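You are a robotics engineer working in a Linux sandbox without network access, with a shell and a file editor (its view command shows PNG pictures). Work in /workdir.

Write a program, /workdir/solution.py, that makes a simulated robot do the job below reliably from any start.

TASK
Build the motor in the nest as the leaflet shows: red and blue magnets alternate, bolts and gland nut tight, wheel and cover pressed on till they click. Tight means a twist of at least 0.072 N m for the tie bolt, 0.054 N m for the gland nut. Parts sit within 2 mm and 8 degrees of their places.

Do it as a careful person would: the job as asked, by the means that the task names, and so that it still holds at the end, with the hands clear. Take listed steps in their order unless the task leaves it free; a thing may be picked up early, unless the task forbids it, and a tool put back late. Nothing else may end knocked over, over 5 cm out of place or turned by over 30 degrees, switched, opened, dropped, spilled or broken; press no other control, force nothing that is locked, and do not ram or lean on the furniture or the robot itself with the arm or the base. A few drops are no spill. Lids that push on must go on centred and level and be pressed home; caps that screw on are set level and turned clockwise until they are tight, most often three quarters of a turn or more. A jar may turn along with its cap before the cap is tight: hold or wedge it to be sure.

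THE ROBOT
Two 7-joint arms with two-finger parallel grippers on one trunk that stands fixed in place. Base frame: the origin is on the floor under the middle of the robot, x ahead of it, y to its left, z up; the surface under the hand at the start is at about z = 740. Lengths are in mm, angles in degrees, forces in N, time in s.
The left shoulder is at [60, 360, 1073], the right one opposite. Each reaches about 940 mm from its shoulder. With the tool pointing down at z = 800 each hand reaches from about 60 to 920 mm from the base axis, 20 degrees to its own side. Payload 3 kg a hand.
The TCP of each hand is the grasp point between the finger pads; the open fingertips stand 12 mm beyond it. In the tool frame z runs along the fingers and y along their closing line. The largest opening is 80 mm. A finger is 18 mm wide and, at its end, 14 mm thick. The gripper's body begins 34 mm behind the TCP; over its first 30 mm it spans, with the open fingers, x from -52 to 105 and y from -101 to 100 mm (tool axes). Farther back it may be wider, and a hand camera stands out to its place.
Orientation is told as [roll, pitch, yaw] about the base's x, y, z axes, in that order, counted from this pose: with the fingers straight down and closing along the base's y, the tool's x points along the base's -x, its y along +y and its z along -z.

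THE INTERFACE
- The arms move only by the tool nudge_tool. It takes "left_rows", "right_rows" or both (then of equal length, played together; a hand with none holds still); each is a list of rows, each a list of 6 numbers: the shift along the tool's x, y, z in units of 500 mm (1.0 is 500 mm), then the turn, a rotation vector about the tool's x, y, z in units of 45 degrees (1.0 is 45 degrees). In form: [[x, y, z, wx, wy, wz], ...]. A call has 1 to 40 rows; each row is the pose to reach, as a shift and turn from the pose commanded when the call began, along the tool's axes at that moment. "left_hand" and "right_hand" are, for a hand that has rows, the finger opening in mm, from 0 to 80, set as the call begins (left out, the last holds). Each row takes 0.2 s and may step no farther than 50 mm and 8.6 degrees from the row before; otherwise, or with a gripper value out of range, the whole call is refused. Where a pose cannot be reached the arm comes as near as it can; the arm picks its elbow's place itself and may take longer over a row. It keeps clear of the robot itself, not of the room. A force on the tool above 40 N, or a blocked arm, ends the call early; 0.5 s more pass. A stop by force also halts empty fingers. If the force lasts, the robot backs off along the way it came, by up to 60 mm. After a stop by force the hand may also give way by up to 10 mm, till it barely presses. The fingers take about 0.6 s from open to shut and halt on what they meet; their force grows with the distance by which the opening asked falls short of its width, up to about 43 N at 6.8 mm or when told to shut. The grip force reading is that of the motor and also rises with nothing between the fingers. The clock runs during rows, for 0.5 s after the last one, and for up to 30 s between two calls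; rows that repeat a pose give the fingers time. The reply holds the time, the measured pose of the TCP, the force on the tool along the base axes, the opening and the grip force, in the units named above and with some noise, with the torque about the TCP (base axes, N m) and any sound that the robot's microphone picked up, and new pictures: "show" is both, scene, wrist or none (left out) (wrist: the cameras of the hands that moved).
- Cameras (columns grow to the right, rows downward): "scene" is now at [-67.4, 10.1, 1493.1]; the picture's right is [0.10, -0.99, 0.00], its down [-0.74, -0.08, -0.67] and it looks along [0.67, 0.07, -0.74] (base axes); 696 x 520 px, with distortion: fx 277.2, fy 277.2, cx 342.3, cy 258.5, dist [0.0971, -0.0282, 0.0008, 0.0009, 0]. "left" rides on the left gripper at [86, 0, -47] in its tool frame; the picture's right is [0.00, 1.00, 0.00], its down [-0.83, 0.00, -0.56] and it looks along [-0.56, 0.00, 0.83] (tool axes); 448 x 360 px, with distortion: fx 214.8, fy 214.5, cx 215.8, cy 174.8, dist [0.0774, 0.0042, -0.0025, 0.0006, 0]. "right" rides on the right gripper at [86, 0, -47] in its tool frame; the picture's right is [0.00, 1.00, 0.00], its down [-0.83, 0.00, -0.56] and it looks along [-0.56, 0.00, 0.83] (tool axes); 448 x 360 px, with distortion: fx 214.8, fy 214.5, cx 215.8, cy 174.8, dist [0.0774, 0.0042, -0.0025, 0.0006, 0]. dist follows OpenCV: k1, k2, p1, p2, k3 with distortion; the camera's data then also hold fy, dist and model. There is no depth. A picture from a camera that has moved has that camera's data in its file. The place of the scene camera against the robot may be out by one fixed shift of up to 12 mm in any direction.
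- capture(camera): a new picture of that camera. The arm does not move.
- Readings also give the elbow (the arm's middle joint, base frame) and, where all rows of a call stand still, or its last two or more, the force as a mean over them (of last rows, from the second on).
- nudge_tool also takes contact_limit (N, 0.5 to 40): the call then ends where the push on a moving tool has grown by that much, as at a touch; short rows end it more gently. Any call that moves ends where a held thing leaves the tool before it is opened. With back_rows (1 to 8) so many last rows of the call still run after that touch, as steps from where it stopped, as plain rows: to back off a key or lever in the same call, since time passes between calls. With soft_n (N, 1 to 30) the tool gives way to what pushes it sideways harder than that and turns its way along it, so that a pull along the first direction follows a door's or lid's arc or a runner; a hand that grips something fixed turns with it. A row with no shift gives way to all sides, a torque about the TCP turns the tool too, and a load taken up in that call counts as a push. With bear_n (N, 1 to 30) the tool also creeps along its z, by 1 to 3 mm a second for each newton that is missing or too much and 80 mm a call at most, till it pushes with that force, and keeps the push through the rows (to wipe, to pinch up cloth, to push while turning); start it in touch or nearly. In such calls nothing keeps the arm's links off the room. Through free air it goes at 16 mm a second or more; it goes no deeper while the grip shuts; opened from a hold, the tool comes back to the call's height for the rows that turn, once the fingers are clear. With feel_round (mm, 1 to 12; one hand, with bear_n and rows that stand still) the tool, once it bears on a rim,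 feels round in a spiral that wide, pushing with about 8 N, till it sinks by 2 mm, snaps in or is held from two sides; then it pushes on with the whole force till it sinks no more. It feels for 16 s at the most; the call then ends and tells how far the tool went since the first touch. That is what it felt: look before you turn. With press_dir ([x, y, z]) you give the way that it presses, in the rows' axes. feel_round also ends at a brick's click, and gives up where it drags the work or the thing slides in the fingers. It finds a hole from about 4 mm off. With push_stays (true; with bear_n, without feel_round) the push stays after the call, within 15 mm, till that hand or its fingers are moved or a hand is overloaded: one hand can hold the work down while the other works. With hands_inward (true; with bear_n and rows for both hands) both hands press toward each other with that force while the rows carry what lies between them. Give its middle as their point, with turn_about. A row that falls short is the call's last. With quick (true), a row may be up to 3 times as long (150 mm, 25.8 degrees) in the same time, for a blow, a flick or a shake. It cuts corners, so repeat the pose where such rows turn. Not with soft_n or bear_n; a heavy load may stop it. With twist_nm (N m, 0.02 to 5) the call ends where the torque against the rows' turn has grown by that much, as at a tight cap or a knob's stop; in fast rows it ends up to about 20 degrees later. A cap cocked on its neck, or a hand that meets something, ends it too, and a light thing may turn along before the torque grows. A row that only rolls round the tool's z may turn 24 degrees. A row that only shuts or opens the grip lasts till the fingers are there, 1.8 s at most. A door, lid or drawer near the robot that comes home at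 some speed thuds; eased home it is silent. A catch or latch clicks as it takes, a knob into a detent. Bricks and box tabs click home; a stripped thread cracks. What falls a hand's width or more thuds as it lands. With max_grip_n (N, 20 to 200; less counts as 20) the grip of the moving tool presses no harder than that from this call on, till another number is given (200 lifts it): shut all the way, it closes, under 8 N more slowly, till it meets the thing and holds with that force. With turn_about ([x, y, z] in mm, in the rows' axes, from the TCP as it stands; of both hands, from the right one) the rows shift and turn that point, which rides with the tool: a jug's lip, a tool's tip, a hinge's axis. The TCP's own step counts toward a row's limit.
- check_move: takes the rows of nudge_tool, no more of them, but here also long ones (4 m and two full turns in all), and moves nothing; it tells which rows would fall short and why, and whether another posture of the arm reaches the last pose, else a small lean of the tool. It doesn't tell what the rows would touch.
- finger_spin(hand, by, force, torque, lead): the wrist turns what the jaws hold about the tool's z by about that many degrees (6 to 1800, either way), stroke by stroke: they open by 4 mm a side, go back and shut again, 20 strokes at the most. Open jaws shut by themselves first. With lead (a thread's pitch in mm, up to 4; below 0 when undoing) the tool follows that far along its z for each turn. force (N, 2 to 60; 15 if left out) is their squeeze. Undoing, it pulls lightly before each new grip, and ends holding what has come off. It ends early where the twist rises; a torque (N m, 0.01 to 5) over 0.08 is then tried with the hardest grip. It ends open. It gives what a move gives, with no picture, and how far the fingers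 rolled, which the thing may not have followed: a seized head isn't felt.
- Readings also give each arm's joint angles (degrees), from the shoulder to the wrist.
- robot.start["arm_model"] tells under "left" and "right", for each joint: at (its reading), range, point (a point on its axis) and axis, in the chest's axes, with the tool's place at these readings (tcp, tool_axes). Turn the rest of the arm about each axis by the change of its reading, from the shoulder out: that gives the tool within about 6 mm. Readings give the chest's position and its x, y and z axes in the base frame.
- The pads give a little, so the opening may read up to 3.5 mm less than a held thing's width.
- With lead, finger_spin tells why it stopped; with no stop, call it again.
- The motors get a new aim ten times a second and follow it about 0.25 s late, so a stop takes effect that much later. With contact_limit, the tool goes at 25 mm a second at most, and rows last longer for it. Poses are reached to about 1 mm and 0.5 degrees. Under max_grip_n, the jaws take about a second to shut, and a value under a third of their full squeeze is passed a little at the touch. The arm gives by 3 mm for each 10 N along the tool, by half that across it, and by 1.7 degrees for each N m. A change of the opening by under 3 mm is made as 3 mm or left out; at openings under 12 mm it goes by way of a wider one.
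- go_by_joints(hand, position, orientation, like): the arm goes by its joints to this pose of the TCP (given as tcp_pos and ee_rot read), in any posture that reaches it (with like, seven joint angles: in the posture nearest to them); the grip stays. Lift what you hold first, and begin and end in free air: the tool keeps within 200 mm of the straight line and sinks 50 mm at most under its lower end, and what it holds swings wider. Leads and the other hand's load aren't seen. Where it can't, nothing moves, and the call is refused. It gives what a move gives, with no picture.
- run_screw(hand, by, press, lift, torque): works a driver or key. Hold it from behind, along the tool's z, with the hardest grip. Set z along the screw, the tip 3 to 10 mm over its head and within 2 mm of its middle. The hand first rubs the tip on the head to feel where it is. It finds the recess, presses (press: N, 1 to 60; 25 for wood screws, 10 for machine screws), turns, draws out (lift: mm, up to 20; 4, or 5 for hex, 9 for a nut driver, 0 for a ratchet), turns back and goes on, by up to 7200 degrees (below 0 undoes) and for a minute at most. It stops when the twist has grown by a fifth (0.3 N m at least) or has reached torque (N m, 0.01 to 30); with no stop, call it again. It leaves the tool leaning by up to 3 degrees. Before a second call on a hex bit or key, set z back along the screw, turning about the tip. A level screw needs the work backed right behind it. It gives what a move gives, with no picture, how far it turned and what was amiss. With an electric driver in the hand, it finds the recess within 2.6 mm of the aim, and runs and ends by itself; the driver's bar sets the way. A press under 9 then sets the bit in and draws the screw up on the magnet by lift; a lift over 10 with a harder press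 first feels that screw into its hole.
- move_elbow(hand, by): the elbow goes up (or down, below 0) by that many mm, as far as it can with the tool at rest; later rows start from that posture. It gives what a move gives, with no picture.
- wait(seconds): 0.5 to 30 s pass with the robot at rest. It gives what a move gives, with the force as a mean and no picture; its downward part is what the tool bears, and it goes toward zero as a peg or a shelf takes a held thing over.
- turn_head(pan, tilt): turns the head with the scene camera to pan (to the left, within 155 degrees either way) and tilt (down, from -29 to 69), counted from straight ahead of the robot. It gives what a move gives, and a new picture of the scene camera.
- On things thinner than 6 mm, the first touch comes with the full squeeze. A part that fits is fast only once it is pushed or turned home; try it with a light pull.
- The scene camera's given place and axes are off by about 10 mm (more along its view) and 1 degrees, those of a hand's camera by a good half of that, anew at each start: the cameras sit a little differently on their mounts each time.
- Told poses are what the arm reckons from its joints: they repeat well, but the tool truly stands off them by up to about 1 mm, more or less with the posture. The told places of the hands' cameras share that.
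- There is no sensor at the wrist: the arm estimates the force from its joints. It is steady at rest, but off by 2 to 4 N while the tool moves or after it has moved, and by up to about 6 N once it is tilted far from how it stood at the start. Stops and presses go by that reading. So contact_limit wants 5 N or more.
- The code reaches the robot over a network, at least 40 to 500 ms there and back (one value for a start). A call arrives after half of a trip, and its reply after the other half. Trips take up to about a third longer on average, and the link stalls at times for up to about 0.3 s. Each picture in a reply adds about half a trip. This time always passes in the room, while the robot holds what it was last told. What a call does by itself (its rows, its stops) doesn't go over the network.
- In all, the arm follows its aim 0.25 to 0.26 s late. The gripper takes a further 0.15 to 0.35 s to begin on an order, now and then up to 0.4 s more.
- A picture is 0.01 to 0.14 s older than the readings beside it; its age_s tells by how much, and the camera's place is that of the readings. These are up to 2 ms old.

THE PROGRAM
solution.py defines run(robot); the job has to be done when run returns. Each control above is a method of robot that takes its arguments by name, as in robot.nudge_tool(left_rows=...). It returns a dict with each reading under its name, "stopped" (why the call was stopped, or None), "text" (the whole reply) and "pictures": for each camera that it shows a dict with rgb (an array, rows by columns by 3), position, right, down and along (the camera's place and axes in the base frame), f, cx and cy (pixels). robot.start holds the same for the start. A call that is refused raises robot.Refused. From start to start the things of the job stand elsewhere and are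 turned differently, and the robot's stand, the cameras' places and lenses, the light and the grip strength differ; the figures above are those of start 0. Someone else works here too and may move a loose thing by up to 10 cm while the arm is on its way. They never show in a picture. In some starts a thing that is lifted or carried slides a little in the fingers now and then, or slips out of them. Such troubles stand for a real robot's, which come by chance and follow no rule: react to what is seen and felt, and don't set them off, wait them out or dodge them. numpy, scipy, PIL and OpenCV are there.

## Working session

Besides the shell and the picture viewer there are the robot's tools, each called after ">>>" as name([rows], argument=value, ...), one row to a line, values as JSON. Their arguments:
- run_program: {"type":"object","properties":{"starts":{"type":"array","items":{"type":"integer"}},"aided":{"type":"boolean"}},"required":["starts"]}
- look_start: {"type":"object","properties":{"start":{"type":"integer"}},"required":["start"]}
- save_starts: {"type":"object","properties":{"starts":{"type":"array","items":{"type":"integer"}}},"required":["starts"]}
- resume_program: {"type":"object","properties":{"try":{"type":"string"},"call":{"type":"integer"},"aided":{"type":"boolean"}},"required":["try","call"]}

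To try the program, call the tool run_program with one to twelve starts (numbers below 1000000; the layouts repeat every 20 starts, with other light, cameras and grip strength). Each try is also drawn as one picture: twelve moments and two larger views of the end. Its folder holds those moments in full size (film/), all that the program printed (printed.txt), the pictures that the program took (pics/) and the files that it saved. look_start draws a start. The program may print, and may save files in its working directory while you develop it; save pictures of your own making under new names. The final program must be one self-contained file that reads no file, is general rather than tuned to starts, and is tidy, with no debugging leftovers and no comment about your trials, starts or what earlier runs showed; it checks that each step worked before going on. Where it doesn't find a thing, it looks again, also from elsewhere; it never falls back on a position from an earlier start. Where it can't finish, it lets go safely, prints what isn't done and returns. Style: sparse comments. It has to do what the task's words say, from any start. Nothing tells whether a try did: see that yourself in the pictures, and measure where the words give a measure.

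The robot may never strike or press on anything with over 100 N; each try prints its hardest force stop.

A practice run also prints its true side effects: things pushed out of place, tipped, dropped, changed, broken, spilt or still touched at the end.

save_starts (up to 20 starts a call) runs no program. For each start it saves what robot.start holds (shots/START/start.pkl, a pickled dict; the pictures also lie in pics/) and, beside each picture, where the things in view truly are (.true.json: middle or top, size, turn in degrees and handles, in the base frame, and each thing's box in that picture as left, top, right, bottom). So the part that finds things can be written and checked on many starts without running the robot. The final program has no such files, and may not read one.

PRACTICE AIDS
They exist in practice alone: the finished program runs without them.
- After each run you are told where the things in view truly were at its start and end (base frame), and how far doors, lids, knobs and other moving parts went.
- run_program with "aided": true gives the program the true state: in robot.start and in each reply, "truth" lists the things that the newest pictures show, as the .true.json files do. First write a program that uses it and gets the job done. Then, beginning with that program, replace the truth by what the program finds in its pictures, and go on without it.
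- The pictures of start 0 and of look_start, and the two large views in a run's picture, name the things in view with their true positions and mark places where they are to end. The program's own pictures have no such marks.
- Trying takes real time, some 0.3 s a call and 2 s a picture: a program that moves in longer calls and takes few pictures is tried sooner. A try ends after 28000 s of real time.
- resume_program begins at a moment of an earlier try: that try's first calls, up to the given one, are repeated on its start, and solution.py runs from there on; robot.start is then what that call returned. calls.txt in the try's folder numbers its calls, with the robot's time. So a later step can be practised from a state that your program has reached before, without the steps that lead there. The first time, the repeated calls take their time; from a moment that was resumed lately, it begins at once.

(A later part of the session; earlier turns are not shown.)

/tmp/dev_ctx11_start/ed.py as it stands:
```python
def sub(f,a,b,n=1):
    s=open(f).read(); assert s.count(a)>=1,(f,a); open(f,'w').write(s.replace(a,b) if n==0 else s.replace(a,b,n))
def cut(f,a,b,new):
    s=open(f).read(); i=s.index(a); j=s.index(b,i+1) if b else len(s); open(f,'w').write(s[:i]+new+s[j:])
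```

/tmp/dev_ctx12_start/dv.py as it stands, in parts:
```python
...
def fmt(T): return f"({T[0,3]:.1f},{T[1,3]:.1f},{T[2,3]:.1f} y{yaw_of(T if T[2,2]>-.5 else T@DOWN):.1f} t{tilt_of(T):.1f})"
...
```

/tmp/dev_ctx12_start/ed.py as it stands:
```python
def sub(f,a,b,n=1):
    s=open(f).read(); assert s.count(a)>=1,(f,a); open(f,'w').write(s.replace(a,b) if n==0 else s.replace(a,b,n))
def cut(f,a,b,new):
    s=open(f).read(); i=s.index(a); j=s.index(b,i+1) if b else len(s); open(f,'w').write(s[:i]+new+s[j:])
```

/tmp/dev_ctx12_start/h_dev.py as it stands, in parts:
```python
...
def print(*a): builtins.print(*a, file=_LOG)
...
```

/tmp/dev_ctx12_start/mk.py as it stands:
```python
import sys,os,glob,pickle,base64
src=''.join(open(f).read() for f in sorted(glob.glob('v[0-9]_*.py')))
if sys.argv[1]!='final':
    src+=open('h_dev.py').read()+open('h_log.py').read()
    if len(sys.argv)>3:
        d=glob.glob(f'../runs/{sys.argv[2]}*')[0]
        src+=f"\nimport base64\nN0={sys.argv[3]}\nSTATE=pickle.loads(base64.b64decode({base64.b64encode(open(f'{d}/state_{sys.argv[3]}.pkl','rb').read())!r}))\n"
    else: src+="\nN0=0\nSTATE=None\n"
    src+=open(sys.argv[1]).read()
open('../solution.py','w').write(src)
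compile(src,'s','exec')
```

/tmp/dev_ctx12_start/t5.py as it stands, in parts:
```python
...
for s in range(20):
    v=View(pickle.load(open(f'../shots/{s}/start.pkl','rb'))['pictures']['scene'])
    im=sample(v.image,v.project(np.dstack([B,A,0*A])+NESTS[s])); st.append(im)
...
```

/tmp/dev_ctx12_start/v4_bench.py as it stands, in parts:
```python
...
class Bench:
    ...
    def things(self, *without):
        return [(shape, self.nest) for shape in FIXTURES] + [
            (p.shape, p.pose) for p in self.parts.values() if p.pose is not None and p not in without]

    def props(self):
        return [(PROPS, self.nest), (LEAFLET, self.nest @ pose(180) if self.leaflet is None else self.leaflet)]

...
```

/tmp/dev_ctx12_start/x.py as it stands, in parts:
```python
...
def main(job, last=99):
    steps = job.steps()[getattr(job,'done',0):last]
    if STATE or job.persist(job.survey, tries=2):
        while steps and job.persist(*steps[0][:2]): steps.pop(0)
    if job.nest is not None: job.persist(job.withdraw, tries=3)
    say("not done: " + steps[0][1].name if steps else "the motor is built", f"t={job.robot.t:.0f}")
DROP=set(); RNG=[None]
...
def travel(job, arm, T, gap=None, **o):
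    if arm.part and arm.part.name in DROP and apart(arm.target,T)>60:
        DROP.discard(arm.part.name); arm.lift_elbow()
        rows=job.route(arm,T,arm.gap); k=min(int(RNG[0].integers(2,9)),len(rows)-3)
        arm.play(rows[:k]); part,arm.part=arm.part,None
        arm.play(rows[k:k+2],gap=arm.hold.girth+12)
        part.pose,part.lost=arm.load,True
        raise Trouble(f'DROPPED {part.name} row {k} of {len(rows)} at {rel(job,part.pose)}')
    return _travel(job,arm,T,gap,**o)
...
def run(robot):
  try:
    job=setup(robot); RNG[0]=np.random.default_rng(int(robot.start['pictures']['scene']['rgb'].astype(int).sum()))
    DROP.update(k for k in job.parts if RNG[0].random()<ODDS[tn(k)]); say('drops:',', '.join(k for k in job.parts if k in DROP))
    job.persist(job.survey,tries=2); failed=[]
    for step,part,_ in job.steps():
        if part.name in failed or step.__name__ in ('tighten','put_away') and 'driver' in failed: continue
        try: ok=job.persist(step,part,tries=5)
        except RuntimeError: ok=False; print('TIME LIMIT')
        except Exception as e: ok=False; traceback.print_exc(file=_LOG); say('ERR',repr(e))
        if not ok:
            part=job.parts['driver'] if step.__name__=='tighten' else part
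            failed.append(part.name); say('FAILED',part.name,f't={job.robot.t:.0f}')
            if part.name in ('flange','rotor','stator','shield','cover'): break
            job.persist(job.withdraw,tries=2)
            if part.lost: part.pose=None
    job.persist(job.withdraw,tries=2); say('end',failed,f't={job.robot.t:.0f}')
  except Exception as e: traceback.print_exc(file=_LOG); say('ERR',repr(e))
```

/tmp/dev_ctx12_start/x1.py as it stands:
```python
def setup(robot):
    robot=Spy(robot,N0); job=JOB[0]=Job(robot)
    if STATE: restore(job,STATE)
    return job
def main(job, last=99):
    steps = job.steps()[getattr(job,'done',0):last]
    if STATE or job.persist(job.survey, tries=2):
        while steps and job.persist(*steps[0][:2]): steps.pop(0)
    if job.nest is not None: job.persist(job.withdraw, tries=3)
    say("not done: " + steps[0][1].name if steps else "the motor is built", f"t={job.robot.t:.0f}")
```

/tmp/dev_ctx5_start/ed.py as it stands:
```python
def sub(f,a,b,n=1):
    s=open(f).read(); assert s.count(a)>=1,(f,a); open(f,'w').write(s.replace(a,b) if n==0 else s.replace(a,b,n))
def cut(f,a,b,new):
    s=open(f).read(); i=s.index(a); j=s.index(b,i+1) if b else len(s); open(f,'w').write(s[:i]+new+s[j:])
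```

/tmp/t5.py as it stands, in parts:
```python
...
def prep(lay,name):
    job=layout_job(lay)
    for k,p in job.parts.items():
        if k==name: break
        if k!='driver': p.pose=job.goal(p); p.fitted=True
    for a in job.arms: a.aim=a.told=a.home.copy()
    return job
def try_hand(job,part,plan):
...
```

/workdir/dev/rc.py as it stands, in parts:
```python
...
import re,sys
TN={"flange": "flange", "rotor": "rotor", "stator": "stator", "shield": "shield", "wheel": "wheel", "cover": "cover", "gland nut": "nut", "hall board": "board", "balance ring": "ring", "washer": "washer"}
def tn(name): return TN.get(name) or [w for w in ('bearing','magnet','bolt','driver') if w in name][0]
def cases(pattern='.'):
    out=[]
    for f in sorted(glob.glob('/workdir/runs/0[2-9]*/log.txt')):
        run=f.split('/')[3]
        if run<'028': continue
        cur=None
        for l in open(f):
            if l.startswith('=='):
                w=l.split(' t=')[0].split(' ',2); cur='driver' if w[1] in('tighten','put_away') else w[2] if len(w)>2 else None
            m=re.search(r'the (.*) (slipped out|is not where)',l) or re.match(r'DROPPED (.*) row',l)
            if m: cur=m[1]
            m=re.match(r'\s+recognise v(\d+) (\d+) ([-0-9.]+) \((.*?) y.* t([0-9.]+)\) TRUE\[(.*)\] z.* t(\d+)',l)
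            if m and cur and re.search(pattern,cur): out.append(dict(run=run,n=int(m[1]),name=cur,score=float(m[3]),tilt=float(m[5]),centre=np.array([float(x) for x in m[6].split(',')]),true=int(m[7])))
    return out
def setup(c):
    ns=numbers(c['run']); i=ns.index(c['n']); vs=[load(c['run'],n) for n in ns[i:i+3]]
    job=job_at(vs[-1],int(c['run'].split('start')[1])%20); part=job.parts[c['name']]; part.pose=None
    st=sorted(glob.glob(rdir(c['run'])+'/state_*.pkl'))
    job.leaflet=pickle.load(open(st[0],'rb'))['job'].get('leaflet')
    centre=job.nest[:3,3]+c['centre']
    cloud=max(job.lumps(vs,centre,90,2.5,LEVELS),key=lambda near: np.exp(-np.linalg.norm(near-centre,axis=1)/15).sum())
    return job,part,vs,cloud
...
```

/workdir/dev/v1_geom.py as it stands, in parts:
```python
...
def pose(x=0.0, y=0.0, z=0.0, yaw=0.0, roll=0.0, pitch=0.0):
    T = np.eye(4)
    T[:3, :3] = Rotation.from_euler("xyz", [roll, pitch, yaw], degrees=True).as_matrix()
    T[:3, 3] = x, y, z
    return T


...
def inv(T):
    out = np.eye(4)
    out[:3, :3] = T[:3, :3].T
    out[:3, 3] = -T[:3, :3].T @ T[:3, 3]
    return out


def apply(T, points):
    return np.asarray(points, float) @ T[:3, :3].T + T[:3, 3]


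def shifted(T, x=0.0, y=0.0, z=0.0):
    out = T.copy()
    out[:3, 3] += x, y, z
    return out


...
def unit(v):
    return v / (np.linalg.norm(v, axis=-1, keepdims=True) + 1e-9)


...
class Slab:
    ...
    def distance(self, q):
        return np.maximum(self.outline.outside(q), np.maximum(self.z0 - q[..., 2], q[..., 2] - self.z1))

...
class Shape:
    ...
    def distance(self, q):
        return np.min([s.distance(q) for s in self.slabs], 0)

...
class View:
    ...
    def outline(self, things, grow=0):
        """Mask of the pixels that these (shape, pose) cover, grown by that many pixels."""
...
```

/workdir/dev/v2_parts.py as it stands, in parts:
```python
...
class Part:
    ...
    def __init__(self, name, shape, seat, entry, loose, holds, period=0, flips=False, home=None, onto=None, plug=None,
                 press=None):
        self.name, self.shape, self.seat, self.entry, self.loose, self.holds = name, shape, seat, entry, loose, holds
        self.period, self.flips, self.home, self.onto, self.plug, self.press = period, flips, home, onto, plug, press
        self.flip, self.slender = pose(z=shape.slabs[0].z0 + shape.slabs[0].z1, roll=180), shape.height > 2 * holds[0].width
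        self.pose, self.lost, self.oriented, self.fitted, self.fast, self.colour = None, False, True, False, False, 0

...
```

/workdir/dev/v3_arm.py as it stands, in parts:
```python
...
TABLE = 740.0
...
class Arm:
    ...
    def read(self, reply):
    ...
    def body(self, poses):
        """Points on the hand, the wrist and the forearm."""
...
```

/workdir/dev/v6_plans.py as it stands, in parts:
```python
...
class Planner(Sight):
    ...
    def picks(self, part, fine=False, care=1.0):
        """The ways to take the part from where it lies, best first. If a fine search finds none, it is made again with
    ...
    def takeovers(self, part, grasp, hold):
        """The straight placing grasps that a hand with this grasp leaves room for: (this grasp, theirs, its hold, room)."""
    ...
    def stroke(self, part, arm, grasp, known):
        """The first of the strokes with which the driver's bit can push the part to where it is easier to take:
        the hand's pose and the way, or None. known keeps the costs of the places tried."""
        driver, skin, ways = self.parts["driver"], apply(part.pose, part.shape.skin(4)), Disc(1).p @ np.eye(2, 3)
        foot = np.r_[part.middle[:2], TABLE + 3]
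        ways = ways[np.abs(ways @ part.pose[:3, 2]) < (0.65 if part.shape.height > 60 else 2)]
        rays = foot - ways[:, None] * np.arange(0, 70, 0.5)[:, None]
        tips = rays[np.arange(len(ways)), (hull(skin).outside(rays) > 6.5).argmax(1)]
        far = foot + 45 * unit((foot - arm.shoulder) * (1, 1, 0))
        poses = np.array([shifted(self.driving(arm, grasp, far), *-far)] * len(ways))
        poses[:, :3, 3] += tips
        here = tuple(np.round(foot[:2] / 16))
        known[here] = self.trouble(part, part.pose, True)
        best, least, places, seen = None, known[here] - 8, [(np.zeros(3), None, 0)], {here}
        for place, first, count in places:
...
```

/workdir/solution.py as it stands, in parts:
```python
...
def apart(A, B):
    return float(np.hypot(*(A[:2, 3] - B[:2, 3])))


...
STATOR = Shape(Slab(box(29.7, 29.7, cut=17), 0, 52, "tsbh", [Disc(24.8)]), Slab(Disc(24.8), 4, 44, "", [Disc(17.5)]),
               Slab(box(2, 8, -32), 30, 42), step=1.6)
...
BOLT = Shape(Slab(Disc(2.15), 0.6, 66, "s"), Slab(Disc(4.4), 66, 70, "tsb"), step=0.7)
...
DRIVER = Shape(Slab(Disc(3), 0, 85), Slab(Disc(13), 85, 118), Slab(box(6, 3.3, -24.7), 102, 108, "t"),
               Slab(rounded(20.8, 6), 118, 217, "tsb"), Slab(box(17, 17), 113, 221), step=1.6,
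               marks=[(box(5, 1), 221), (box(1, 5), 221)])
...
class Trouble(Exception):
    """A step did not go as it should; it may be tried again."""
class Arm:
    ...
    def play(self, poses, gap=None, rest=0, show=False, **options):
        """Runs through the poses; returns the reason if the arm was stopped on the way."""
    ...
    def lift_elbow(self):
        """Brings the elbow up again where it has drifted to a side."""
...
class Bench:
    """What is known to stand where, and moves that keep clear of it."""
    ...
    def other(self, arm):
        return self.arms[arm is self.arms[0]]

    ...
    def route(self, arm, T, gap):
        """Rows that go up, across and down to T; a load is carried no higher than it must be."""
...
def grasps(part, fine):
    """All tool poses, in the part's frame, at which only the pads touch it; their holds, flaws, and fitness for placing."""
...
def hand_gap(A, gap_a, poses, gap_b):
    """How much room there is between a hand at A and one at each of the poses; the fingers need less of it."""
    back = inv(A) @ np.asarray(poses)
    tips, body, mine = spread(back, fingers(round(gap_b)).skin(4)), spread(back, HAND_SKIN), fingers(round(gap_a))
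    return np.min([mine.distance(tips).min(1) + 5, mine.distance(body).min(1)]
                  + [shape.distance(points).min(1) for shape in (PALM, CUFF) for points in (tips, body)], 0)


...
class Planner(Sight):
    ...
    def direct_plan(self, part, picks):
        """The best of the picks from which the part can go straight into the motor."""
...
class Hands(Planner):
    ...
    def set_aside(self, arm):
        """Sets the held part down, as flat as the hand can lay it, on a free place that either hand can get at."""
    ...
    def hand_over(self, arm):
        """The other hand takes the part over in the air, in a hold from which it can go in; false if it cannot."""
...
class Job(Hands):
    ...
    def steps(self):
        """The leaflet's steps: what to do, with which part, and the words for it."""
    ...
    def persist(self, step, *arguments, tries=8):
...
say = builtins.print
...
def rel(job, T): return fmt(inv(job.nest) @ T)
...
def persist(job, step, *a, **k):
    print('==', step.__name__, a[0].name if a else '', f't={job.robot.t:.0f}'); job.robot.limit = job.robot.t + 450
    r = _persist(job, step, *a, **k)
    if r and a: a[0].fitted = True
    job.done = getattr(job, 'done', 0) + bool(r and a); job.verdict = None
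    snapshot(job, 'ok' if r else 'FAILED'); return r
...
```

```bash
cd /workdir/dev; cat > /tmp/e4.py <<'E'
exec(open('/workdir/dev/ed.py').read())
sub('v2_parts.py','''        self.flip, self.slender = pose(z=shape.slabs[0].z0 + shape.slabs[0].z1, roll=180), shape.height > 2 * holds[0].width
''','''        body = max(shape.slabs, key=lambda slab: slab.outline.r ** 2 * (slab.z1 - slab.z0))
        self.flip, self.slender = pose(z=body.z0 + body.z1, roll=180), shape.height > 2 * holds[0].width
''')
E
python3 /tmp/e4.py; cat > /tmp/a3.py <<'E'
__name__='x'; exec(open('/tmp/t5.py').read())
import sys
rng=np.random.default_rng(int(sys.argv[1])); name=sys.argv[2]; N=int(sys.argv[3]); res={}
r={'bolt 2':2.2,'rotor':16.4,'driver':21}[name]
while sum(res.values())<N:
    lay=int(rng.integers(20)); job=prep(lay,name); p=job.parts[name]
    if name=='bolt 2': c=(rng.uniform(-60,170),rng.uniform(-250,80))
    elif name=='rotor': c=(rng.uniform(-200,260),rng.uniform(-400,400))
    else: c=(rng.uniform(-100,220),rng.uniform(-400,-60))
    T=job.nest@pose(*c,0,rng.uniform(0,360))@pose(pitch=88.2 if name=='bolt 2' else 90)@pose(yaw=rng.uniform(0,360)*(name=='rotor'))@pose(*-p.shape.middle)
    T=shifted(T,z=TABLE-apply(T,p.shape.points)[:,2].min())
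    skin=apply(T,p.shape.skin(3))
    if min(s.distance(apply(inv(P),skin)).min() for s,P in job.things(p)+job.props())<0: continue
    p.pose=T; t=time.time(); picks=job.picks(p,True); how='none'
    if picks:
        plan=next((q for q in picks[:300] if any(job.takeovers(p,q.grasp,q.hold))),None)
        how='pick+hand' if plan else 'pick+aside'
    elif name!='driver':
        d=job.parts['driver']; q=job.picks(d)[0]
        if job.stroke(p,q.arm,q.grasp,{}): how='rake'
    res[how]=res.get(how,0)+1
    if how=='none': print(lay,job.nest[:2,3],fmt(inv(job.nest)@job.leaflet),np.round(c),fmt(inv(job.nest)@T),flush=True)
print(name,res)
E
export OMP_NUM_THREADS=1; (timeout 560 python3 /tmp/a3.py 1 'bolt 2' 80 > /tmp/o1.txt 2>&1 &  (timeout 300 python3 /tmp/a3.py 1 rotor 60; timeout 250 python3 /tmp/a3.py 1 driver 40) > /tmp/o2.txt 2>&1; wait); cat /tmp/o1.txt /tmp/o2.txt
```

```text
9 [620. 100.] (208.0,44.0,0.0 y6.0 t0.0) [ 159. -202.] (125.1,-191.2,2.3 y-18.5 t88.2)
18 [570. 100.] (220.0,16.0,0.0 y-4.0 t0.0) [-23.  70.] (12.1,73.6,2.3 y-174.2 t88.2)
5 [670.   0.] (208.0,20.0,0.0 y-8.0 t0.0) [ 132. -157.] (124.5,-191.4,2.3 y77.5 t88.2)
4 [720. -50.] (148.0,20.0,0.0 y4.0 t0.0) [125. -42.] (148.3,-68.8,2.3 y130.6 t88.2)
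2 [720. -50.] (228.0,4.0,0.0 y-8.0 t0.0) [79. 34.] (83.1,69.3,2.3 y-96.4 t88.2)
0 [620. 150.] (204.0,68.0,0.0 y-10.0 t0.0) [ 159. -199.] (194.2,-196.8,2.3 y-176.3 t88.2)
19 [620.   0.] (240.0,-64.0,0.0 y-6.0 t0.0) [ 69. -45.] (68.9,-80.6,2.3 y90.0 t88.2)
8 [670.  50.] (252.0,-40.0,0.0 y4.0 t0.0) [ -4. -87.] (30.9,-82.1,2.3 y-172.0 t88.2)
4 [720. -50.] (148.0,20.0,0.0 y4.0 t0.0) [ 151. -198.] (149.0,-162.9,2.3 y-87.4 t88.2)
1 [670. 100.] (168.0,128.0,0.0 y0.0 t0.0) [ 141. -205.] (131.7,-171.2,2.3 y-75.0 t88.2)
16 [570. -50.] (200.0,0.0,0.0 y0.0 t0.0) [ 155. -196.] (139.1,-164.7,2.3 y-64.1 t88.2)
17 [620. 150.] (240.0,88.0,0.0 y-6.0 t0.0) [19. 78.] (-15.0,87.5,2.3 y-15.8 t88.2)
18 [570. 100.] (220.0,16.0,0.0 y-4.0 t0.0) [ 106. -238.] (71.1,-246.2,2.3 y12.9 t88.2)
7 [570.   0.] (248.0,-64.0,0.0 y4.0 t0.0) [125. -97.] (128.0,-132.5,2.3 y95.1 t88.2)
0 [620. 150.] (204.0,68.0,0.0 y-10.0 t0.0) [13. 75.] (47.7,79.2,2.3 y-172.9 t88.2)
bolt 2 {'none': 15, 'pick+hand': 18, 'pick+aside': 36, 'rake': 11}
4 [720. -50.] (148.0,20.0,0.0 y4.0 t0.0) [251. 369.] (260.2,425.9,16.4 y95.8 t90.0)
5 [670.   0.] (208.0,20.0,0.0 y-8.0 t0.0) [ 154. -231.] (125.5,-180.7,16.3 y-38.2 t90.0)
4 [720. -50.] (148.0,20.0,0.0 y4.0 t0.0) [ 180. -268.] (220.3,-308.9,16.3 y-110.9 t90.0)
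5 [670.   0.] (208.0,20.0,0.0 y-8.0 t0.0) [ 167. -304.] (143.4,-412.0,20.8 y77.5 t90.0)
4 [720. -50.] (148.0,20.0,0.0 y4.0 t0.0) [ 193. -347.] (188.0,-236.1,20.8 y-87.4 t90.0)
1 [670. 100.] (168.0,128.0,0.0 y0.0 t0.0) [ 180. -354.] (150.8,-247.2,20.8 y-75.0 t90.0)
7 [570.   0.] (248.0,-64.0,0.0 y4.0 t0.0) [ 157. -243.] (167.1,-352.8,20.8 y95.1 t90.0)
17 [620. 150.] (240.0,88.0,0.0 y-6.0 t0.0) [ 205. -177.] (278.5,-259.6,20.8 y131.4 t90.0)
15 [620.   0.] (216.0,120.0,0.0 y-2.0 t0.0) [ 55. -72.] (53.0,38.5,20.8 y-89.1 t90.0)
17 [620. 150.] (240.0,88.0,0.0 y-6.0 t0.0) [ 161. -305.] (147.0,-414.8,20.8 y82.5 t90.0)
18 [570. 100.] (220.0,16.0,0.0 y-4.0 t0.0) [  11. -360.] (1.6,-470.1,20.8 y85.3 t90.0)
0 [620. 150.] (204.0,68.0,0.0 y-10.0 t0.0) [ 205. -264.] (156.1,-164.7,20.8 y-63.5 t90.0)
14 [620.   0.] (236.0,-28.0,0.0 y10.0 t0.0) [191. -90.] (176.1,19.9,20.8 y-82.4 t90.0)
5 [670.   0.] (208.0,20.0,0.0 y-8.0 t0.0) [ 193. -346.] (202.1,-236.0,20.8 y-94.8 t90.0)
9 [620. 100.] (208.0,44.0,0.0 y6.0 t0.0) [  39. -300.] (54.8,-190.8,20.8 y-98.0 t90.0)
2 [720. -50.] (228.0,4.0,0.0 y-8.0 t0.0) [166. -73.] (176.8,36.7,20.8 y-95.7 t90.0)
2 [720. -50.] (228.0,4.0,0.0 y-8.0 t0.0) [ 149. -202.] (140.4,-312.0,20.8 y85.5 t90.0)
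10 [670. 100.] (236.0,-68.0,0.0 y6.0 t0.0) [  10. -307.] (47.8,-203.5,20.8 y-109.8 t90.0)
driver {'none': 15, 'pick+hand': 18, 'pick+aside': 7}
```

```bash
cd /workdir/dev; cat > /tmp/e5.py <<'E'
exec(open('/workdir/dev/ed.py').read())
sub('v6_plans.py','''        ways = ways[np.abs(ways @ part.pose[:3, 2]) < (0.65 if part.shape.height > 60 else 2)]
''','''        axis = part.pose[:3, 2] * (1, 1, 0)
        if part.shape.height > 60 and np.linalg.norm(axis) > 0.9:
            ways = np.vstack([-unit(axis), ways[np.abs(ways @ axis) < 0.7]])
''')
E
python3 /tmp/e5.py; sed -i 's/c=(rng.uniform(-60,170),rng.uniform(-250,80))/c=(rng.uniform(-40,120),rng.uniform(-230,80))/' /tmp/a3.py; export OMP_NUM_THREADS=1; (timeout 400 python3 /tmp/a3.py 2 'bolt 2' 50 > /tmp/o1.txt 2>&1 &  timeout 400 python3 /tmp/a3.py 3 'bolt 2' 50 > /tmp/o2.txt 2>&1; wait); cat /tmp/o1.txt /tmp/o2.txt
```

```text
7 [570.   0.] (248.0,-64.0,0.0 y4.0 t0.0) [  -9. -177.] (-23.4,-208.8,2.3 y65.2 t88.2)
19 [620.   0.] (240.0,-64.0,0.0 y-6.0 t0.0) [ 19. -68.] (-16.7,-69.2,2.3 y2.4 t88.2)
4 [720. -50.] (148.0,20.0,0.0 y4.0 t0.0) [106.  68.] (72.7,55.3,2.3 y21.4 t88.2)
4 [720. -50.] (148.0,20.0,0.0 y4.0 t0.0) [115.  63.] (113.7,27.3,2.3 y88.1 t88.2)
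16 [570. -50.] (200.0,0.0,0.0 y0.0 t0.0) [  77. -212.] (86.0,-246.0,2.3 y104.1 t88.2)
6 [570.  50.] (200.0,56.0,0.0 y-18.0 t0.0) [  78. -174.] (89.1,-207.6,2.3 y108.2 t88.2)
13 [620. 100.] (184.0,-116.0,0.0 y12.0 t0.0) [110.   3.] (118.4,37.3,2.3 y-103.3 t88.2)
14 [620.   0.] (236.0,-28.0,0.0 y10.0 t0.0) [ -24. -216.] (-31.7,-181.8,2.3 y-76.9 t88.2)
4 [720. -50.] (148.0,20.0,0.0 y4.0 t0.0) [ 56. -66.] (23.7,-81.2,2.3 y24.7 t88.2)
bolt 2 {'pick+aside': 25, 'rake': 7, 'none': 9, 'pick+hand': 9}
4 [720. -50.] (148.0,20.0,0.0 y4.0 t0.0) [79. -6.] (71.8,-40.7,2.3 y78.7 t88.2)
2 [720. -50.] (228.0,4.0,0.0 y-8.0 t0.0) [116.  47.] (109.1,12.5,2.3 y78.8 t88.2)
2 [720. -50.] (228.0,4.0,0.0 y-8.0 t0.0) [119.  -5.] (150.3,-20.1,2.3 y154.0 t88.2)
12 [620. 100.] (224.0,-80.0,0.0 y0.0 t0.0) [ 56. -73.] (25.0,-89.1,2.3 y26.9 t88.2)
bolt 2 {'pick+hand': 8, 'none': 4, 'pick+aside': 27, 'rake': 11}
```

```bash
cd /workdir/dev; cat > x7.py <<'E'
DROP=set(); FLIP=set(); RNG=[None]
_travel=Bench.travel
def travel(job, arm, T, gap=None, **o):
    if arm.part and arm.part.name in DROP and apart(arm.target,T)>60:
        DROP.discard(arm.part.name); arm.lift_elbow()
        rows=job.route(arm,T,arm.gap); k=min(int(RNG[0].integers(6,10) if arm.part.shape in (BOLT,DRIVER) else RNG[0].integers(3,8)),len(rows)-3)
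        arm.play(rows[:k]); part,arm.part=arm.part,None
        arm.play(rows[k:k+2],gap=arm.hold.girth+12)
        part.pose,part.lost=arm.load,True
        raise Trouble(f'DROPPED {part.name} row {k} of {len(rows)} at {rel(job,part.pose)}')
    return _travel(job,arm,T,gap,**o)
Bench.travel=travel
def flipped_takeovers(job, part, grasp, hold):
    G, holds, _, _ = grasps(part, False)
    for i in np.flatnonzero((G[:,2,2] > 0.999) & (holds == part.holds[-1 if part.shape is STATOR else 0])):
        room = hand_gap(grasp, hold.girth + 7, [G[i] @ pose(z=-d) for d in (0, 15, 40)], holds[i].girth + 13).min()
        if room > 6.5: yield grasp, G[i], holds[i], room
_insert=Job.insert
def insert(job, arm):
    part=arm.part
    if part.name in FLIP:
        FLIP.discard(part.name); print('TURNING OVER',part.name)
        job.takeovers=lambda *a: flipped_takeovers(job,*a); job.placements=lambda *a: ([0.0],None)
        try: ok=job.hand_over(arm)
        finally: del job.takeovers, job.placements
        if ok:
            job.set_aside(job.other(arm)); part.lost=True
            raise Trouble(f'DROPPED {part.name} row 0 turned over')
    return _insert(job,arm)
Job.insert=insert
ODDS=dict(flange=0,bearing=0,rotor=.3,magnet=.04,ring=0,stator=0,washer=0,shield=0,bolt=.3,driver=.3,board=0,wheel=0,cover=0,nut=0)
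TURNS=dict(flange=.25,ring=.35,stator=.3,shield=.35,board=.45,cover=.4,nut=.45)
def run(robot):
  try:
    job=setup(robot); RNG[0]=np.random.default_rng(int(robot.start['pictures']['scene']['rgb'].astype(int).sum()))
    DROP.update(k for k in job.parts if RNG[0].random()<ODDS[tn(k)]); FLIP.update(k for k in job.parts if RNG[0].random()<TURNS.get(tn(k),0))
    say('drops:',', '.join(k for k in job.parts if k in DROP),'| flips:',', '.join(k for k in job.parts if k in FLIP))
    job.persist(job.survey,tries=2); failed=[]
    for step,part,_ in job.steps():
        if part.name in failed or step.__name__ in ('tighten','put_away') and 'driver' in failed: continue
        try: ok=job.persist(step,part,tries=5)
        except RuntimeError: ok=False; print('TIME LIMIT')
        except Exception as e: ok=False; traceback.print_exc(file=_LOG); say('ERR',repr(e))
        if not ok:
            part=job.parts['driver'] if step.__name__=='tighten' else part
            failed.append(part.name); say('FAILED',part.name,f't={job.robot.t:.0f}')
            if part.name in ('flange','rotor','stator','shield','cover'): break
            job.persist(job.withdraw,tries=2)
            if part.lost: part.pose=None
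    job.persist(job.withdraw,tries=2); say('end',failed,f't={job.robot.t:.0f}')
  except Exception as e: traceback.print_exc(file=_LOG); say('ERR',repr(e))
E
cat x1.py x7.py > x.py; python3 mk.py x.py; cat > /tmp/a4.py <<'E'
__name__='x'; exec(open('/tmp/t5.py').read())
src=open('/workdir/dev/x7.py').read(); exec(src[src.index('def flipped_takeovers'):src.index('_insert=')])
for name in ('flange','balance ring','stator','shield','hall board','cover','gland nut'):
    job=prep(3,name); p=job.parts[name]; plan=job.direct_plan(p,job.picks(p))
    job.takeovers=lambda *a: flipped_takeovers(job,*a); job.placements=lambda *a: ([0.0],None)
    print(name,try_hand(job,p,plan))
E
OMP_NUM_THREADS=1 python3 /tmp/a4.py; python3 -m pyflakes ../solution.py 2>/dev/null | head
```

```text
flange ok#1 z127 l90/90
balance ring ok#1 z122 l90/90
stator ok#0 z117 l90/90
shield ok#1 z127 l90/90
hall board ok#1 z122 l90/90
cover ok#1 z122 l90/90Traceback (most recent call last):
  File "/tmp/a4.py", line 6, in <module>
    print(name,try_hand(job,p,plan))
               ~~~~~~~~^^^^^^^^^^^^
  File "<string>", line 11, in try_hand
AttributeError: 'NoneType' object has no attribute 'arm'
```

>>> run_program(starts=[342,343,346,347,348,349,351,356], aided=true)

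```text
start 342: the program ran to its end; ended at 3113 s after 814 calls; force stops 1, the hardest at 40 N; side effects: none; picture: runs/037_start342/film.png
truly, at the start (base frame, mm): front flange middle [860.0, -36.0, 747.0], turned 23.0 degrees; wound stator middle [614.0, 393.0, 766.0], turned 19.0 degrees; rear shield middle [443.0, 85.0, 752.0], turned -21.0 degrees; slotted rotor middle [755.0, 418.0, 797.0], turned 124.0 degrees; sealed bearing middle [800.0, 161.0, 761.0], turned -90.0 degrees; sealed bearing middle [800.0, 219.0, 761.0], turned -90.0 degrees; balance ring middle [800.0, 277.0, 761.0], turned -90.0 degrees; preload washer middle [799.0, 335.0, 758.0], turned -94.0 degrees; red magnet middle [670.0, -166.0, 759.0], turned -90.0 degrees; blue magnet middle [670.0, -238.0, 759.0], turned -90.0 degrees; red magnet middle [670.0, -202.0, 759.0], turned -90.0 degrees; blue magnet middle [670.0, -274.0, 759.0], turned -90.0 degrees; hall board middle [685.0, -360.0, 761.0], turned -90.0 degrees; tie bolt middle [825.0, -141.0, 779.0], turned -90.0 degrees; tie bolt middle [825.0, -177.0, 779.0], turned -90.0 degrees; tie bolt middle [825.0, -213.0, 779.0], turned -90.0 degrees
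truly, at the end (base frame, mm): front flange middle [720.0, -50.0, 784.0], turned 0.0 degrees; wound stator middle [718.0, -50.0, 814.0], turned -91.0 degrees; rear shield middle [720.0, -50.0, 849.0], turned -1.0 degrees; blue magnet middle [570.0, -90.0, 742.0], turned -21.0 degrees; hall board middle [517.0, -52.0, 744.0], turned 79.0 degrees; tie bolt middle [863.0, -62.0, 743.0], turned -152.0 degrees; tie bolt middle [697.0, -26.0, 819.0], turned 92.0 degrees; tie bolt middle [697.0, -73.0, 819.0], turned -59.0 degrees; encoder cover middle [720.0, -50.0, 866.0], turned -92.0 degrees; gland nut middle [720.0, -50.0, 885.0], turned -158.0 degrees
truly, parts that move: way bar (green end pushed in: it drives in; red: o slides from -5 (shut) to 5 (open) mm: 5 at the start, 5 to 5 on the way, 5 at the end
drops: rotor, bolt 1, bolt 3 | flips: hall board, gland nut
FAILED magnet 1 t=979
FAILED magnet 4 t=1551
FAILED bolt 1 t=1940
FAILED hall board t=2819
end ['magnet 1', 'magnet 4', 'bolt 1', 'hall board'] t=3112

start 343: the program ran to its end; ended at 3105 s after 809 calls; force stops 0; side effects: none; picture: runs/037_start343/film.png
truly, at the start (base frame, mm): front flange middle [745.0, 54.0, 747.0], turned -174.0 degrees; wound stator middle [770.0, 483.0, 766.0], turned 69.0 degrees; rear shield middle [493.0, 400.0, 752.0], turned 144.0 degrees; slotted rotor middle [565.0, 24.0, 803.0], turned -96.0 degrees; sealed bearing middle [700.0, 211.0, 761.0], turned -90.0 degrees; sealed bearing middle [700.0, 269.0, 761.0], turned -90.0 degrees; balance ring middle [700.0, 327.0, 761.0], turned -90.0 degrees; preload washer middle [701.0, 384.0, 758.0], turned -90.0 degrees; red magnet middle [570.0, -116.0, 759.0], turned -90.0 degrees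; blue magnet middle [570.0, -188.0, 759.0], turned -90.0 degrees; red magnet middle [570.0, -152.0, 759.0], turned -90.0 degrees; blue magnet middle [570.0, -224.0, 759.0], turned -90.0 degrees; hall board middle [585.0, -310.0, 761.0], turned -90.0 degrees; tie bolt middle [725.0, -91.0, 779.0], turned -90.0 degrees; tie bolt middle [725.0, -127.0, 779.0], turned -90.0 degrees; tie bolt middle [725.0, -163.0, 779.0], turned -90.0 degrees
truly, at the end (base frame, mm): front flange middle [620.0, 0.0, 784.0], turned 180.0 degrees; wound stator middle [617.0, 1.0, 814.0], turned -90.0 degrees; rear shield middle [619.0, 0.0, 849.0], turned 90.0 degrees; slotted rotor middle [620.0, 0.0, 809.0], turned -92.0 degrees; hall board middle [585.0, -310.0, 761.0], turned -90.0 degrees; tie bolt middle [643.0, 24.0, 822.0], turned 123.0 degrees; tie bolt middle [596.0, 24.0, 822.0], turned -102.0 degrees; tie bolt middle [596.0, -23.0, 822.0], turned -74.0 degrees; tie bolt middle [643.0, -23.0, 822.0], turned 95.0 degrees; encoder wheel middle [533.0, -333.0, 745.0], turned -178.0 degrees; encoder cover middle [601.0, -430.0, 756.0], turned 59.0 degrees; gland nut middle [764.0, -216.0, 748.0], turned 130.0 degrees; electric cross screwdriver shaft middle [450.0, -177.0, 761.0], turned to 0.0 degrees (shut 0.0, open 360.0); way bar (green end pushed in: it drives in; red: o middle [450.0, -123.0, 766.0], slid to 5.0 (shut -5.0, open 5.0); cross screwdriver middle [720.0, -394.0, 841.0], turned -90.0 degrees
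truly, parts that move: way bar (green end pushed in: it drives in; red: o slides from -5 (shut) to 5 (open) mm: 5 at the start, 5 to 5 on the way, 5 at the end; electric cross screwdriver shaft turns from 0 (shut) to 360 (open) degrees: 0 at the start, 0 to 0 on the way, 0 at the end
drops: bolt 1, driver | flips: hall board, cover
FAILED driver t=1731
FAILED hall board t=2188
FAILED wheel t=2644
FAILED cover t=3100
end ['driver', 'hall board', 'wheel', 'cover'] t=3105

start 346: the program ran to its end; ended at 1861 s after 535 calls; force stops 0; side effects: none; picture: runs/037_start346/film.png
truly, at the start (base frame, mm): front flange middle [732.0, 419.0, 747.0], turned -8.0 degrees; wound stator middle [521.0, 296.0, 766.0], turned 133.0 degrees; rear shield middle [365.0, 402.0, 752.0], turned -51.0 degrees; slotted rotor middle [814.0, 367.0, 797.0], turned -44.0 degrees; sealed bearing middle [650.0, 261.0, 761.0], turned -90.0 degrees; sealed bearing middle [650.0, 319.0, 761.0], turned -90.0 degrees; balance ring middle [650.0, 377.0, 761.0], turned -90.0 degrees; preload washer middle [650.0, 436.0, 758.0], turned -77.0 degrees; red magnet middle [520.0, -66.0, 759.0], turned -90.0 degrees; blue magnet middle [520.0, -138.0, 759.0], turned -90.0 degrees; red magnet middle [520.0, -102.0, 759.0], turned -90.0 degrees; blue magnet middle [520.0, -174.0, 759.0], turned -90.0 degrees; hall board middle [535.0, -260.0, 761.0], turned -90.0 degrees; tie bolt middle [675.0, -41.0, 779.0], turned -90.0 degrees; tie bolt middle [675.0, -77.0, 779.0], turned -90.0 degrees; tie bolt middle [675.0, -113.0, 779.0], turned -90.0 degrees
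truly, at the end (base frame, mm): front flange middle [570.0, 50.0, 784.0], turned -1.0 degrees; wound stator middle [568.0, 49.0, 814.0], turned -91.0 degrees; rear shield middle [570.0, 49.0, 849.0], turned -90.0 degrees; tie bolt middle [594.0, 73.0, 819.0], turned 134.0 degrees; tie bolt middle [547.0, 73.0, 819.0], turned 92.0 degrees; tie bolt middle [546.0, 26.0, 819.0], turned 144.0 degrees; tie bolt middle [621.0, -114.0, 743.0], turned 17.0 degrees; encoder cover middle [570.0, 49.0, 866.0], turned 154.0 degrees; gland nut middle [570.0, 49.0, 885.0], turned -169.0 degrees; electric cross screwdriver middle [672.0, -256.0, 899.0], turned -90.0 degrees; cross screwdriver middle [670.0, -344.0, 841.0], turned -90.0 degrees; way bar (green end pushed in: it drives in; red: o middle [666.0, -257.0, 849.0], slid to 5.0 (shut -5.0, open 5.0); electric cross screwdriver shaft middle [670.0, -257.0, 795.0], turned to -4933.6 degrees (shut 0.0, open 360.0)
truly, parts that move: way bar (green end pushed in: it drives in; red: o slides from -5 (shut) to 5 (open) mm: 5 at the start, 5 to 5 on the way, 5 at the end; electric cross screwdriver shaft turns from 0 (shut) to 360 (open) degrees: -4933.6 at the start, -4933.6 to -4933.6 on the way, -4933.6 at the end
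drops: rotor, bolt 4 | flips: flange, hall board
FAILED bolt 4 t=1403
end ['bolt 4'] t=1861

start 347: the program ran to its end; ended at 1889 s after 539 calls; force stops 2, the hardest at 40 N; side effects: none; picture: runs/037_start347/film.png
truly, at the start (base frame, mm): front flange middle [728.0, 173.0, 747.0], turned -111.0 degrees; wound stator middle [447.0, -13.0, 766.0], turned -12.0 degrees; rear shield middle [718.0, 383.0, 752.0], turned 88.0 degrees; slotted rotor middle [682.0, 14.0, 797.0], turned 161.0 degrees; sealed bearing middle [650.0, 211.0, 761.0], turned -90.0 degrees; sealed bearing middle [650.0, 269.0, 761.0], turned -90.0 degrees; balance ring middle [650.0, 327.0, 761.0], turned -90.0 degrees; preload washer middle [650.0, 385.0, 758.0], turned -90.0 degrees; red magnet middle [520.0, -116.0, 759.0], turned -90.0 degrees; blue magnet middle [520.0, -188.0, 759.0], turned -90.0 degrees; red magnet middle [520.0, -152.0, 759.0], turned -90.0 degrees; blue magnet middle [520.0, -224.0, 759.0], turned -90.0 degrees; hall board middle [535.0, -310.0, 761.0], turned -90.0 degrees; tie bolt middle [675.0, -91.0, 779.0], turned -90.0 degrees; tie bolt middle [675.0, -127.0, 779.0], turned -90.0 degrees; tie bolt middle [675.0, -163.0, 779.0], turned -90.0 degrees
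truly, at the end (base frame, mm): front flange middle [570.0, 0.0, 784.0], turned -90.0 degrees; wound stator middle [568.0, -1.0, 814.0], turned -91.0 degrees; rear shield middle [570.0, 0.0, 849.0], turned 90.0 degrees; hall board middle [409.0, 39.0, 742.0], turned 0.0 degrees; tie bolt middle [547.0, 23.0, 819.0], turned 32.0 degrees; tie bolt middle [547.0, -24.0, 819.0], turned 148.0 degrees; tie bolt middle [594.0, -24.0, 819.0], turned 111.0 degrees; encoder cover middle [570.0, 0.0, 866.0], turned -172.0 degrees; gland nut middle [570.0, 0.0, 885.0], turned 141.0 degrees; electric cross screwdriver middle [668.0, -306.0, 899.0], turned -90.0 degrees; cross screwdriver middle [670.0, -394.0, 841.0], turned -90.0 degrees; way bar (green end pushed in: it drives in; red: o middle [664.0, -307.0, 848.0], slid to 5.0 (shut -5.0, open 5.0); electric cross screwdriver shaft middle [670.0, -307.0, 795.0], turned to -6587.5 degrees (shut 0.0, open 360.0)
truly, parts that move: way bar (green end pushed in: it drives in; red: o slides from -5 (shut) to 5 (open) mm: 5 at the start, 5 to 5 on the way, 5 at the end; electric cross screwdriver shaft turns from 0 (shut) to 360 (open) degrees: 0 at the start, -6587.5 to 0 on the way, -6587.5 at the end
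drops:  | flips: flange, stator, hall board
FAILED hall board t=1685
end ['hall board'] t=1889

start 348: the program ran to its end; ended at 1277 s after 377 calls; force stops 0; side effects: none; picture: runs/037_start348/film.png
truly, at the start (base frame, mm): front flange middle [571.0, 22.0, 747.0], turned 102.0 degrees; wound stator middle [483.0, 374.0, 766.0], turned 86.0 degrees; rear shield middle [633.0, 241.0, 752.0], turned -130.0 degrees; slotted rotor middle [847.0, 305.0, 797.0], turned -102.0 degrees; sealed bearing middle [750.0, 261.0, 761.0], turned -90.0 degrees; sealed bearing middle [750.0, 319.0, 761.0], turned -90.0 degrees; balance ring middle [750.0, 377.0, 761.0], turned -90.0 degrees; preload washer middle [750.0, 435.0, 758.0], turned -90.0 degrees; red magnet middle [620.0, -66.0, 759.0], turned -90.0 degrees; blue magnet middle [620.0, -138.0, 759.0], turned -90.0 degrees; red magnet middle [620.0, -102.0, 759.0], turned -90.0 degrees; blue magnet middle [620.0, -174.0, 759.0], turned -90.0 degrees; hall board middle [635.0, -260.0, 761.0], turned -90.0 degrees; tie bolt middle [775.0, -41.0, 779.0], turned -90.0 degrees; tie bolt middle [775.0, -77.0, 779.0], turned -90.0 degrees; tie bolt middle [775.0, -113.0, 779.0], turned -90.0 degrees
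truly, at the end (base frame, mm): front flange middle [670.0, 50.0, 784.0], turned 90.0 degrees; wound stator middle [483.0, 374.0, 766.0], turned 86.0 degrees; rear shield middle [633.0, 241.0, 752.0], turned -130.0 degrees; slotted rotor middle [670.0, 50.0, 809.0], turned -7.0 degrees; sealed bearing middle [670.0, 50.0, 788.0], turned -108.0 degrees; sealed bearing middle [750.0, 319.0, 761.0], turned -90.0 degrees; balance ring middle [750.0, 377.0, 761.0], turned -90.0 degrees; preload washer middle [750.0, 435.0, 758.0], turned -90.0 degrees; red magnet middle [672.0, 62.0, 814.0], turned -96.0 degrees; red magnet middle [694.0, -76.0, 742.0], turned 124.0 degrees; blue magnet middle [659.0, 52.0, 814.0], turned 173.0 degrees; hall board middle [635.0, -260.0, 761.0], turned -90.0 degrees; tie bolt middle [775.0, -41.0, 779.0], turned -90.0 degrees; tie bolt middle [775.0, -77.0, 779.0], turned -90.0 degrees; tie bolt middle [775.0, -113.0, 779.0], turned -90.0 degrees; tie bolt middle [775.0, -149.0, 779.0], turned -90.0 degrees
drops: rotor, magnet 2, bolt 4 | flips: flange, stator
FAILED magnet 2 t=1070
FAILED rotor t=1261
end ['magnet 2', 'rotor'] t=1276

start 349: the program ran to its end; ended at 951 s after 323 calls; force stops 0; side effects: bm shield is still touched; picture: runs/037_start349/film.png
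truly, at the start (base frame, mm): front flange middle [432.0, 396.0, 747.0], turned 0.0 degrees; wound stator middle [493.0, 283.0, 766.0], turned 150.0 degrees; rear shield middle [595.0, 463.0, 752.0], turned -99.0 degrees; slotted rotor middle [455.0, 85.0, 797.0], turned -26.0 degrees; sealed bearing middle [700.0, 311.0, 761.0], turned -90.0 degrees; sealed bearing middle [700.0, 368.0, 761.0], turned -88.0 degrees; balance ring middle [700.0, 427.0, 761.0], turned -90.0 degrees; preload washer middle [700.0, 485.0, 758.0], turned -90.0 degrees; red magnet middle [570.0, -16.0, 759.0], turned -90.0 degrees; blue magnet middle [570.0, -88.0, 759.0], turned -90.0 degrees; red magnet middle [570.0, -52.0, 759.0], turned -90.0 degrees; blue magnet middle [570.0, -124.0, 759.0], turned -90.0 degrees; hall board middle [585.0, -210.0, 761.0], turned -90.0 degrees; tie bolt middle [725.0, 9.0, 779.0], turned -90.0 degrees; tie bolt middle [725.0, -27.0, 779.0], turned -90.0 degrees; tie bolt middle [725.0, -63.0, 779.0], turned -90.0 degrees
truly, at the end (base frame, mm): front flange middle [620.0, 100.0, 784.0], turned 90.0 degrees; wound stator middle [618.0, 99.0, 814.0], turned -90.0 degrees; rear shield middle [419.0, -22.0, 816.0], turned -152.0 degrees; balance ring middle [620.0, 99.0, 833.0], turned -45.0 degrees; preload washer middle [621.0, 99.0, 846.0], turned -128.0 degrees; hall board middle [585.0, -210.0, 761.0], turned -90.0 degrees; gland nut middle [533.0, 160.0, 748.0], turned -125.0 degrees; electric cross screwdriver middle [719.0, -208.0, 899.0], turned -90.0 degrees; cross screwdriver middle [720.0, -294.0, 841.0], turned -90.0 degrees
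drops: magnet 2, bolt 1 | flips: flange, shield, hall board, cover, gland nut
FAILED shield t=947
end ['shield'] t=951

start 351: the program ran to its end; ended at 1068 s after 317 calls; force stops 0; side effects: none; picture: runs/037_start351/film.png
truly, at the start (base frame, mm): front flange middle [570.0, 337.0, 747.0], turned -144.0 degrees; wound stator middle [521.0, 110.0, 766.0], turned -104.0 degrees; rear shield middle [447.0, 473.0, 752.0], turned 45.0 degrees; slotted rotor middle [819.0, 342.0, 797.0], turned 142.0 degrees; sealed bearing middle [750.0, 361.0, 761.0], turned -90.0 degrees; sealed bearing middle [750.0, 419.0, 761.0], turned -90.0 degrees; balance ring middle [750.0, 477.0, 761.0], turned -90.0 degrees; preload washer middle [750.0, 535.0, 758.0], turned -90.0 degrees; red magnet middle [620.0, 34.0, 759.0], turned -90.0 degrees; blue magnet middle [620.0, -38.0, 759.0], turned -90.0 degrees; red magnet middle [620.0, -2.0, 759.0], turned -90.0 degrees; blue magnet middle [620.0, -74.0, 759.0], turned -90.0 degrees; hall board middle [635.0, -160.0, 761.0], turned -90.0 degrees; tie bolt middle [775.0, 59.0, 779.0], turned -90.0 degrees; tie bolt middle [775.0, 23.0, 779.0], turned -90.0 degrees; tie bolt middle [775.0, -13.0, 779.0], turned -90.0 degrees
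truly, at the end (base frame, mm): front flange middle [670.0, 150.0, 784.0], turned 180.0 degrees; wound stator middle [668.0, 150.0, 814.0], turned -90.0 degrees; rear shield middle [670.0, 150.0, 849.0], turned 1.0 degrees; slotted rotor middle [671.0, 150.0, 809.0], turned 90.0 degrees; preload washer middle [670.0, 150.0, 846.0], turned -128.0 degrees; hall board middle [635.0, -160.0, 761.0], turned -90.0 degrees; tie bolt middle [694.0, 173.0, 822.0], turned 30.0 degrees; tie bolt middle [647.0, 173.0, 822.0], turned -105.0 degrees; tie bolt middle [647.0, 126.0, 822.0], turned -73.0 degrees; tie bolt middle [694.0, 126.0, 822.0], turned -73.0 degrees; encoder wheel middle [833.0, 76.0, 745.0], turned 116.0 degrees; encoder cover middle [573.0, 216.0, 756.0], turned -72.0 degrees; gland nut middle [821.0, 159.0, 748.0], turned 159.0 degrees
truly, parts that move: way bar (green end pushed in: it drives in; red: o slides from -5 (shut) to 5 (open) mm: 5 at the start, -5 to 5 on the way, -5 at the end; electric cross screwdriver shaft turns from 0 (shut) to 360 (open) degrees: 0 at the start, 0 to 0 on the way, 0 at the end
drops: driver | flips: shield, gland nut
FAILED driver t=1048
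FAILED hall board t=1068
FAILED wheel t=1068
FAILED cover t=1068
end ['driver', 'hall board', 'wheel', 'cover'] t=1068

start 356: the program ran to its end; ended at 1988 s after 591 calls; force stops 1, the hardest at 40 N; side effects: none; picture: runs/037_start356/film.png
truly, at the start (base frame, mm): front flange middle [412.0, 68.0, 747.0], turned -48.0 degrees; wound stator middle [430.0, -134.0, 766.0], turned 120.0 degrees; rear shield middle [508.0, 291.0, 752.0], turned -47.0 degrees; slotted rotor middle [725.0, 112.0, 797.0], turned 91.0 degrees; sealed bearing middle [650.0, 161.0, 761.0], turned -90.0 degrees; sealed bearing middle [650.0, 219.0, 761.0], turned -90.0 degrees; balance ring middle [650.0, 277.0, 761.0], turned -90.0 degrees; preload washer middle [650.0, 335.0, 758.0], turned -90.0 degrees; red magnet middle [520.0, -166.0, 759.0], turned -90.0 degrees; blue magnet middle [520.0, -238.0, 759.0], turned -90.0 degrees; red magnet middle [520.0, -202.0, 759.0], turned -90.0 degrees; blue magnet middle [520.0, -274.0, 759.0], turned -90.0 degrees; hall board middle [535.0, -360.0, 761.0], turned -90.0 degrees; tie bolt middle [675.0, -141.0, 779.0], turned -90.0 degrees; tie bolt middle [675.0, -177.0, 779.0], turned -90.0 degrees; tie bolt middle [675.0, -213.0, 779.0], turned -90.0 degrees
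truly, at the end (base frame, mm): front flange middle [570.0, -50.0, 784.0], turned 0.0 degrees; wound stator middle [567.0, -50.0, 814.0], turned -90.0 degrees; rear shield middle [569.0, -50.0, 849.0], turned -89.0 degrees; slotted rotor middle [569.0, -50.0, 809.0], turned 89.0 degrees; tie bolt middle [593.0, -26.0, 819.0], turned -149.0 degrees; tie bolt middle [546.0, -27.0, 819.0], turned 89.0 degrees; tie bolt middle [546.0, -74.0, 819.0], turned 148.0 degrees; tie bolt middle [411.0, 11.0, 743.0], turned -8.0 degrees; encoder wheel middle [569.0, -50.0, 864.0], turned -178.0 degrees; encoder cover middle [569.0, -50.0, 866.0], turned 134.0 degrees; gland nut middle [569.0, -49.0, 885.0], turned 73.0 degrees; electric cross screwdriver middle [671.0, -356.0, 899.0], turned -90.0 degrees; cross screwdriver middle [670.0, -444.0, 841.0], turned -90.0 degrees; way bar (green end pushed in: it drives in; red: o middle [666.0, -357.0, 848.0], slid to 5.0 (shut -5.0, open 5.0); electric cross screwdriver shaft middle [670.0, -357.0, 795.0], turned to -4931.2 degrees (shut 0.0, open 360.0)
truly, parts that move: electric cross screwdriver shaft turns from 0 (shut) to 360 (open) degrees: 0 at the start, -4931.2 to 0 on the way, -4931.2 at the end; way bar (green end pushed in: it drives in; red: o slides from -5 (shut) to 5 (open) mm: 5 at the start, 5 to 5 on the way, 5 at the end
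drops: bolt 1, bolt 4 | flips: flange
FAILED bolt 4 t=1573
end ['bolt 4'] t=1988
```

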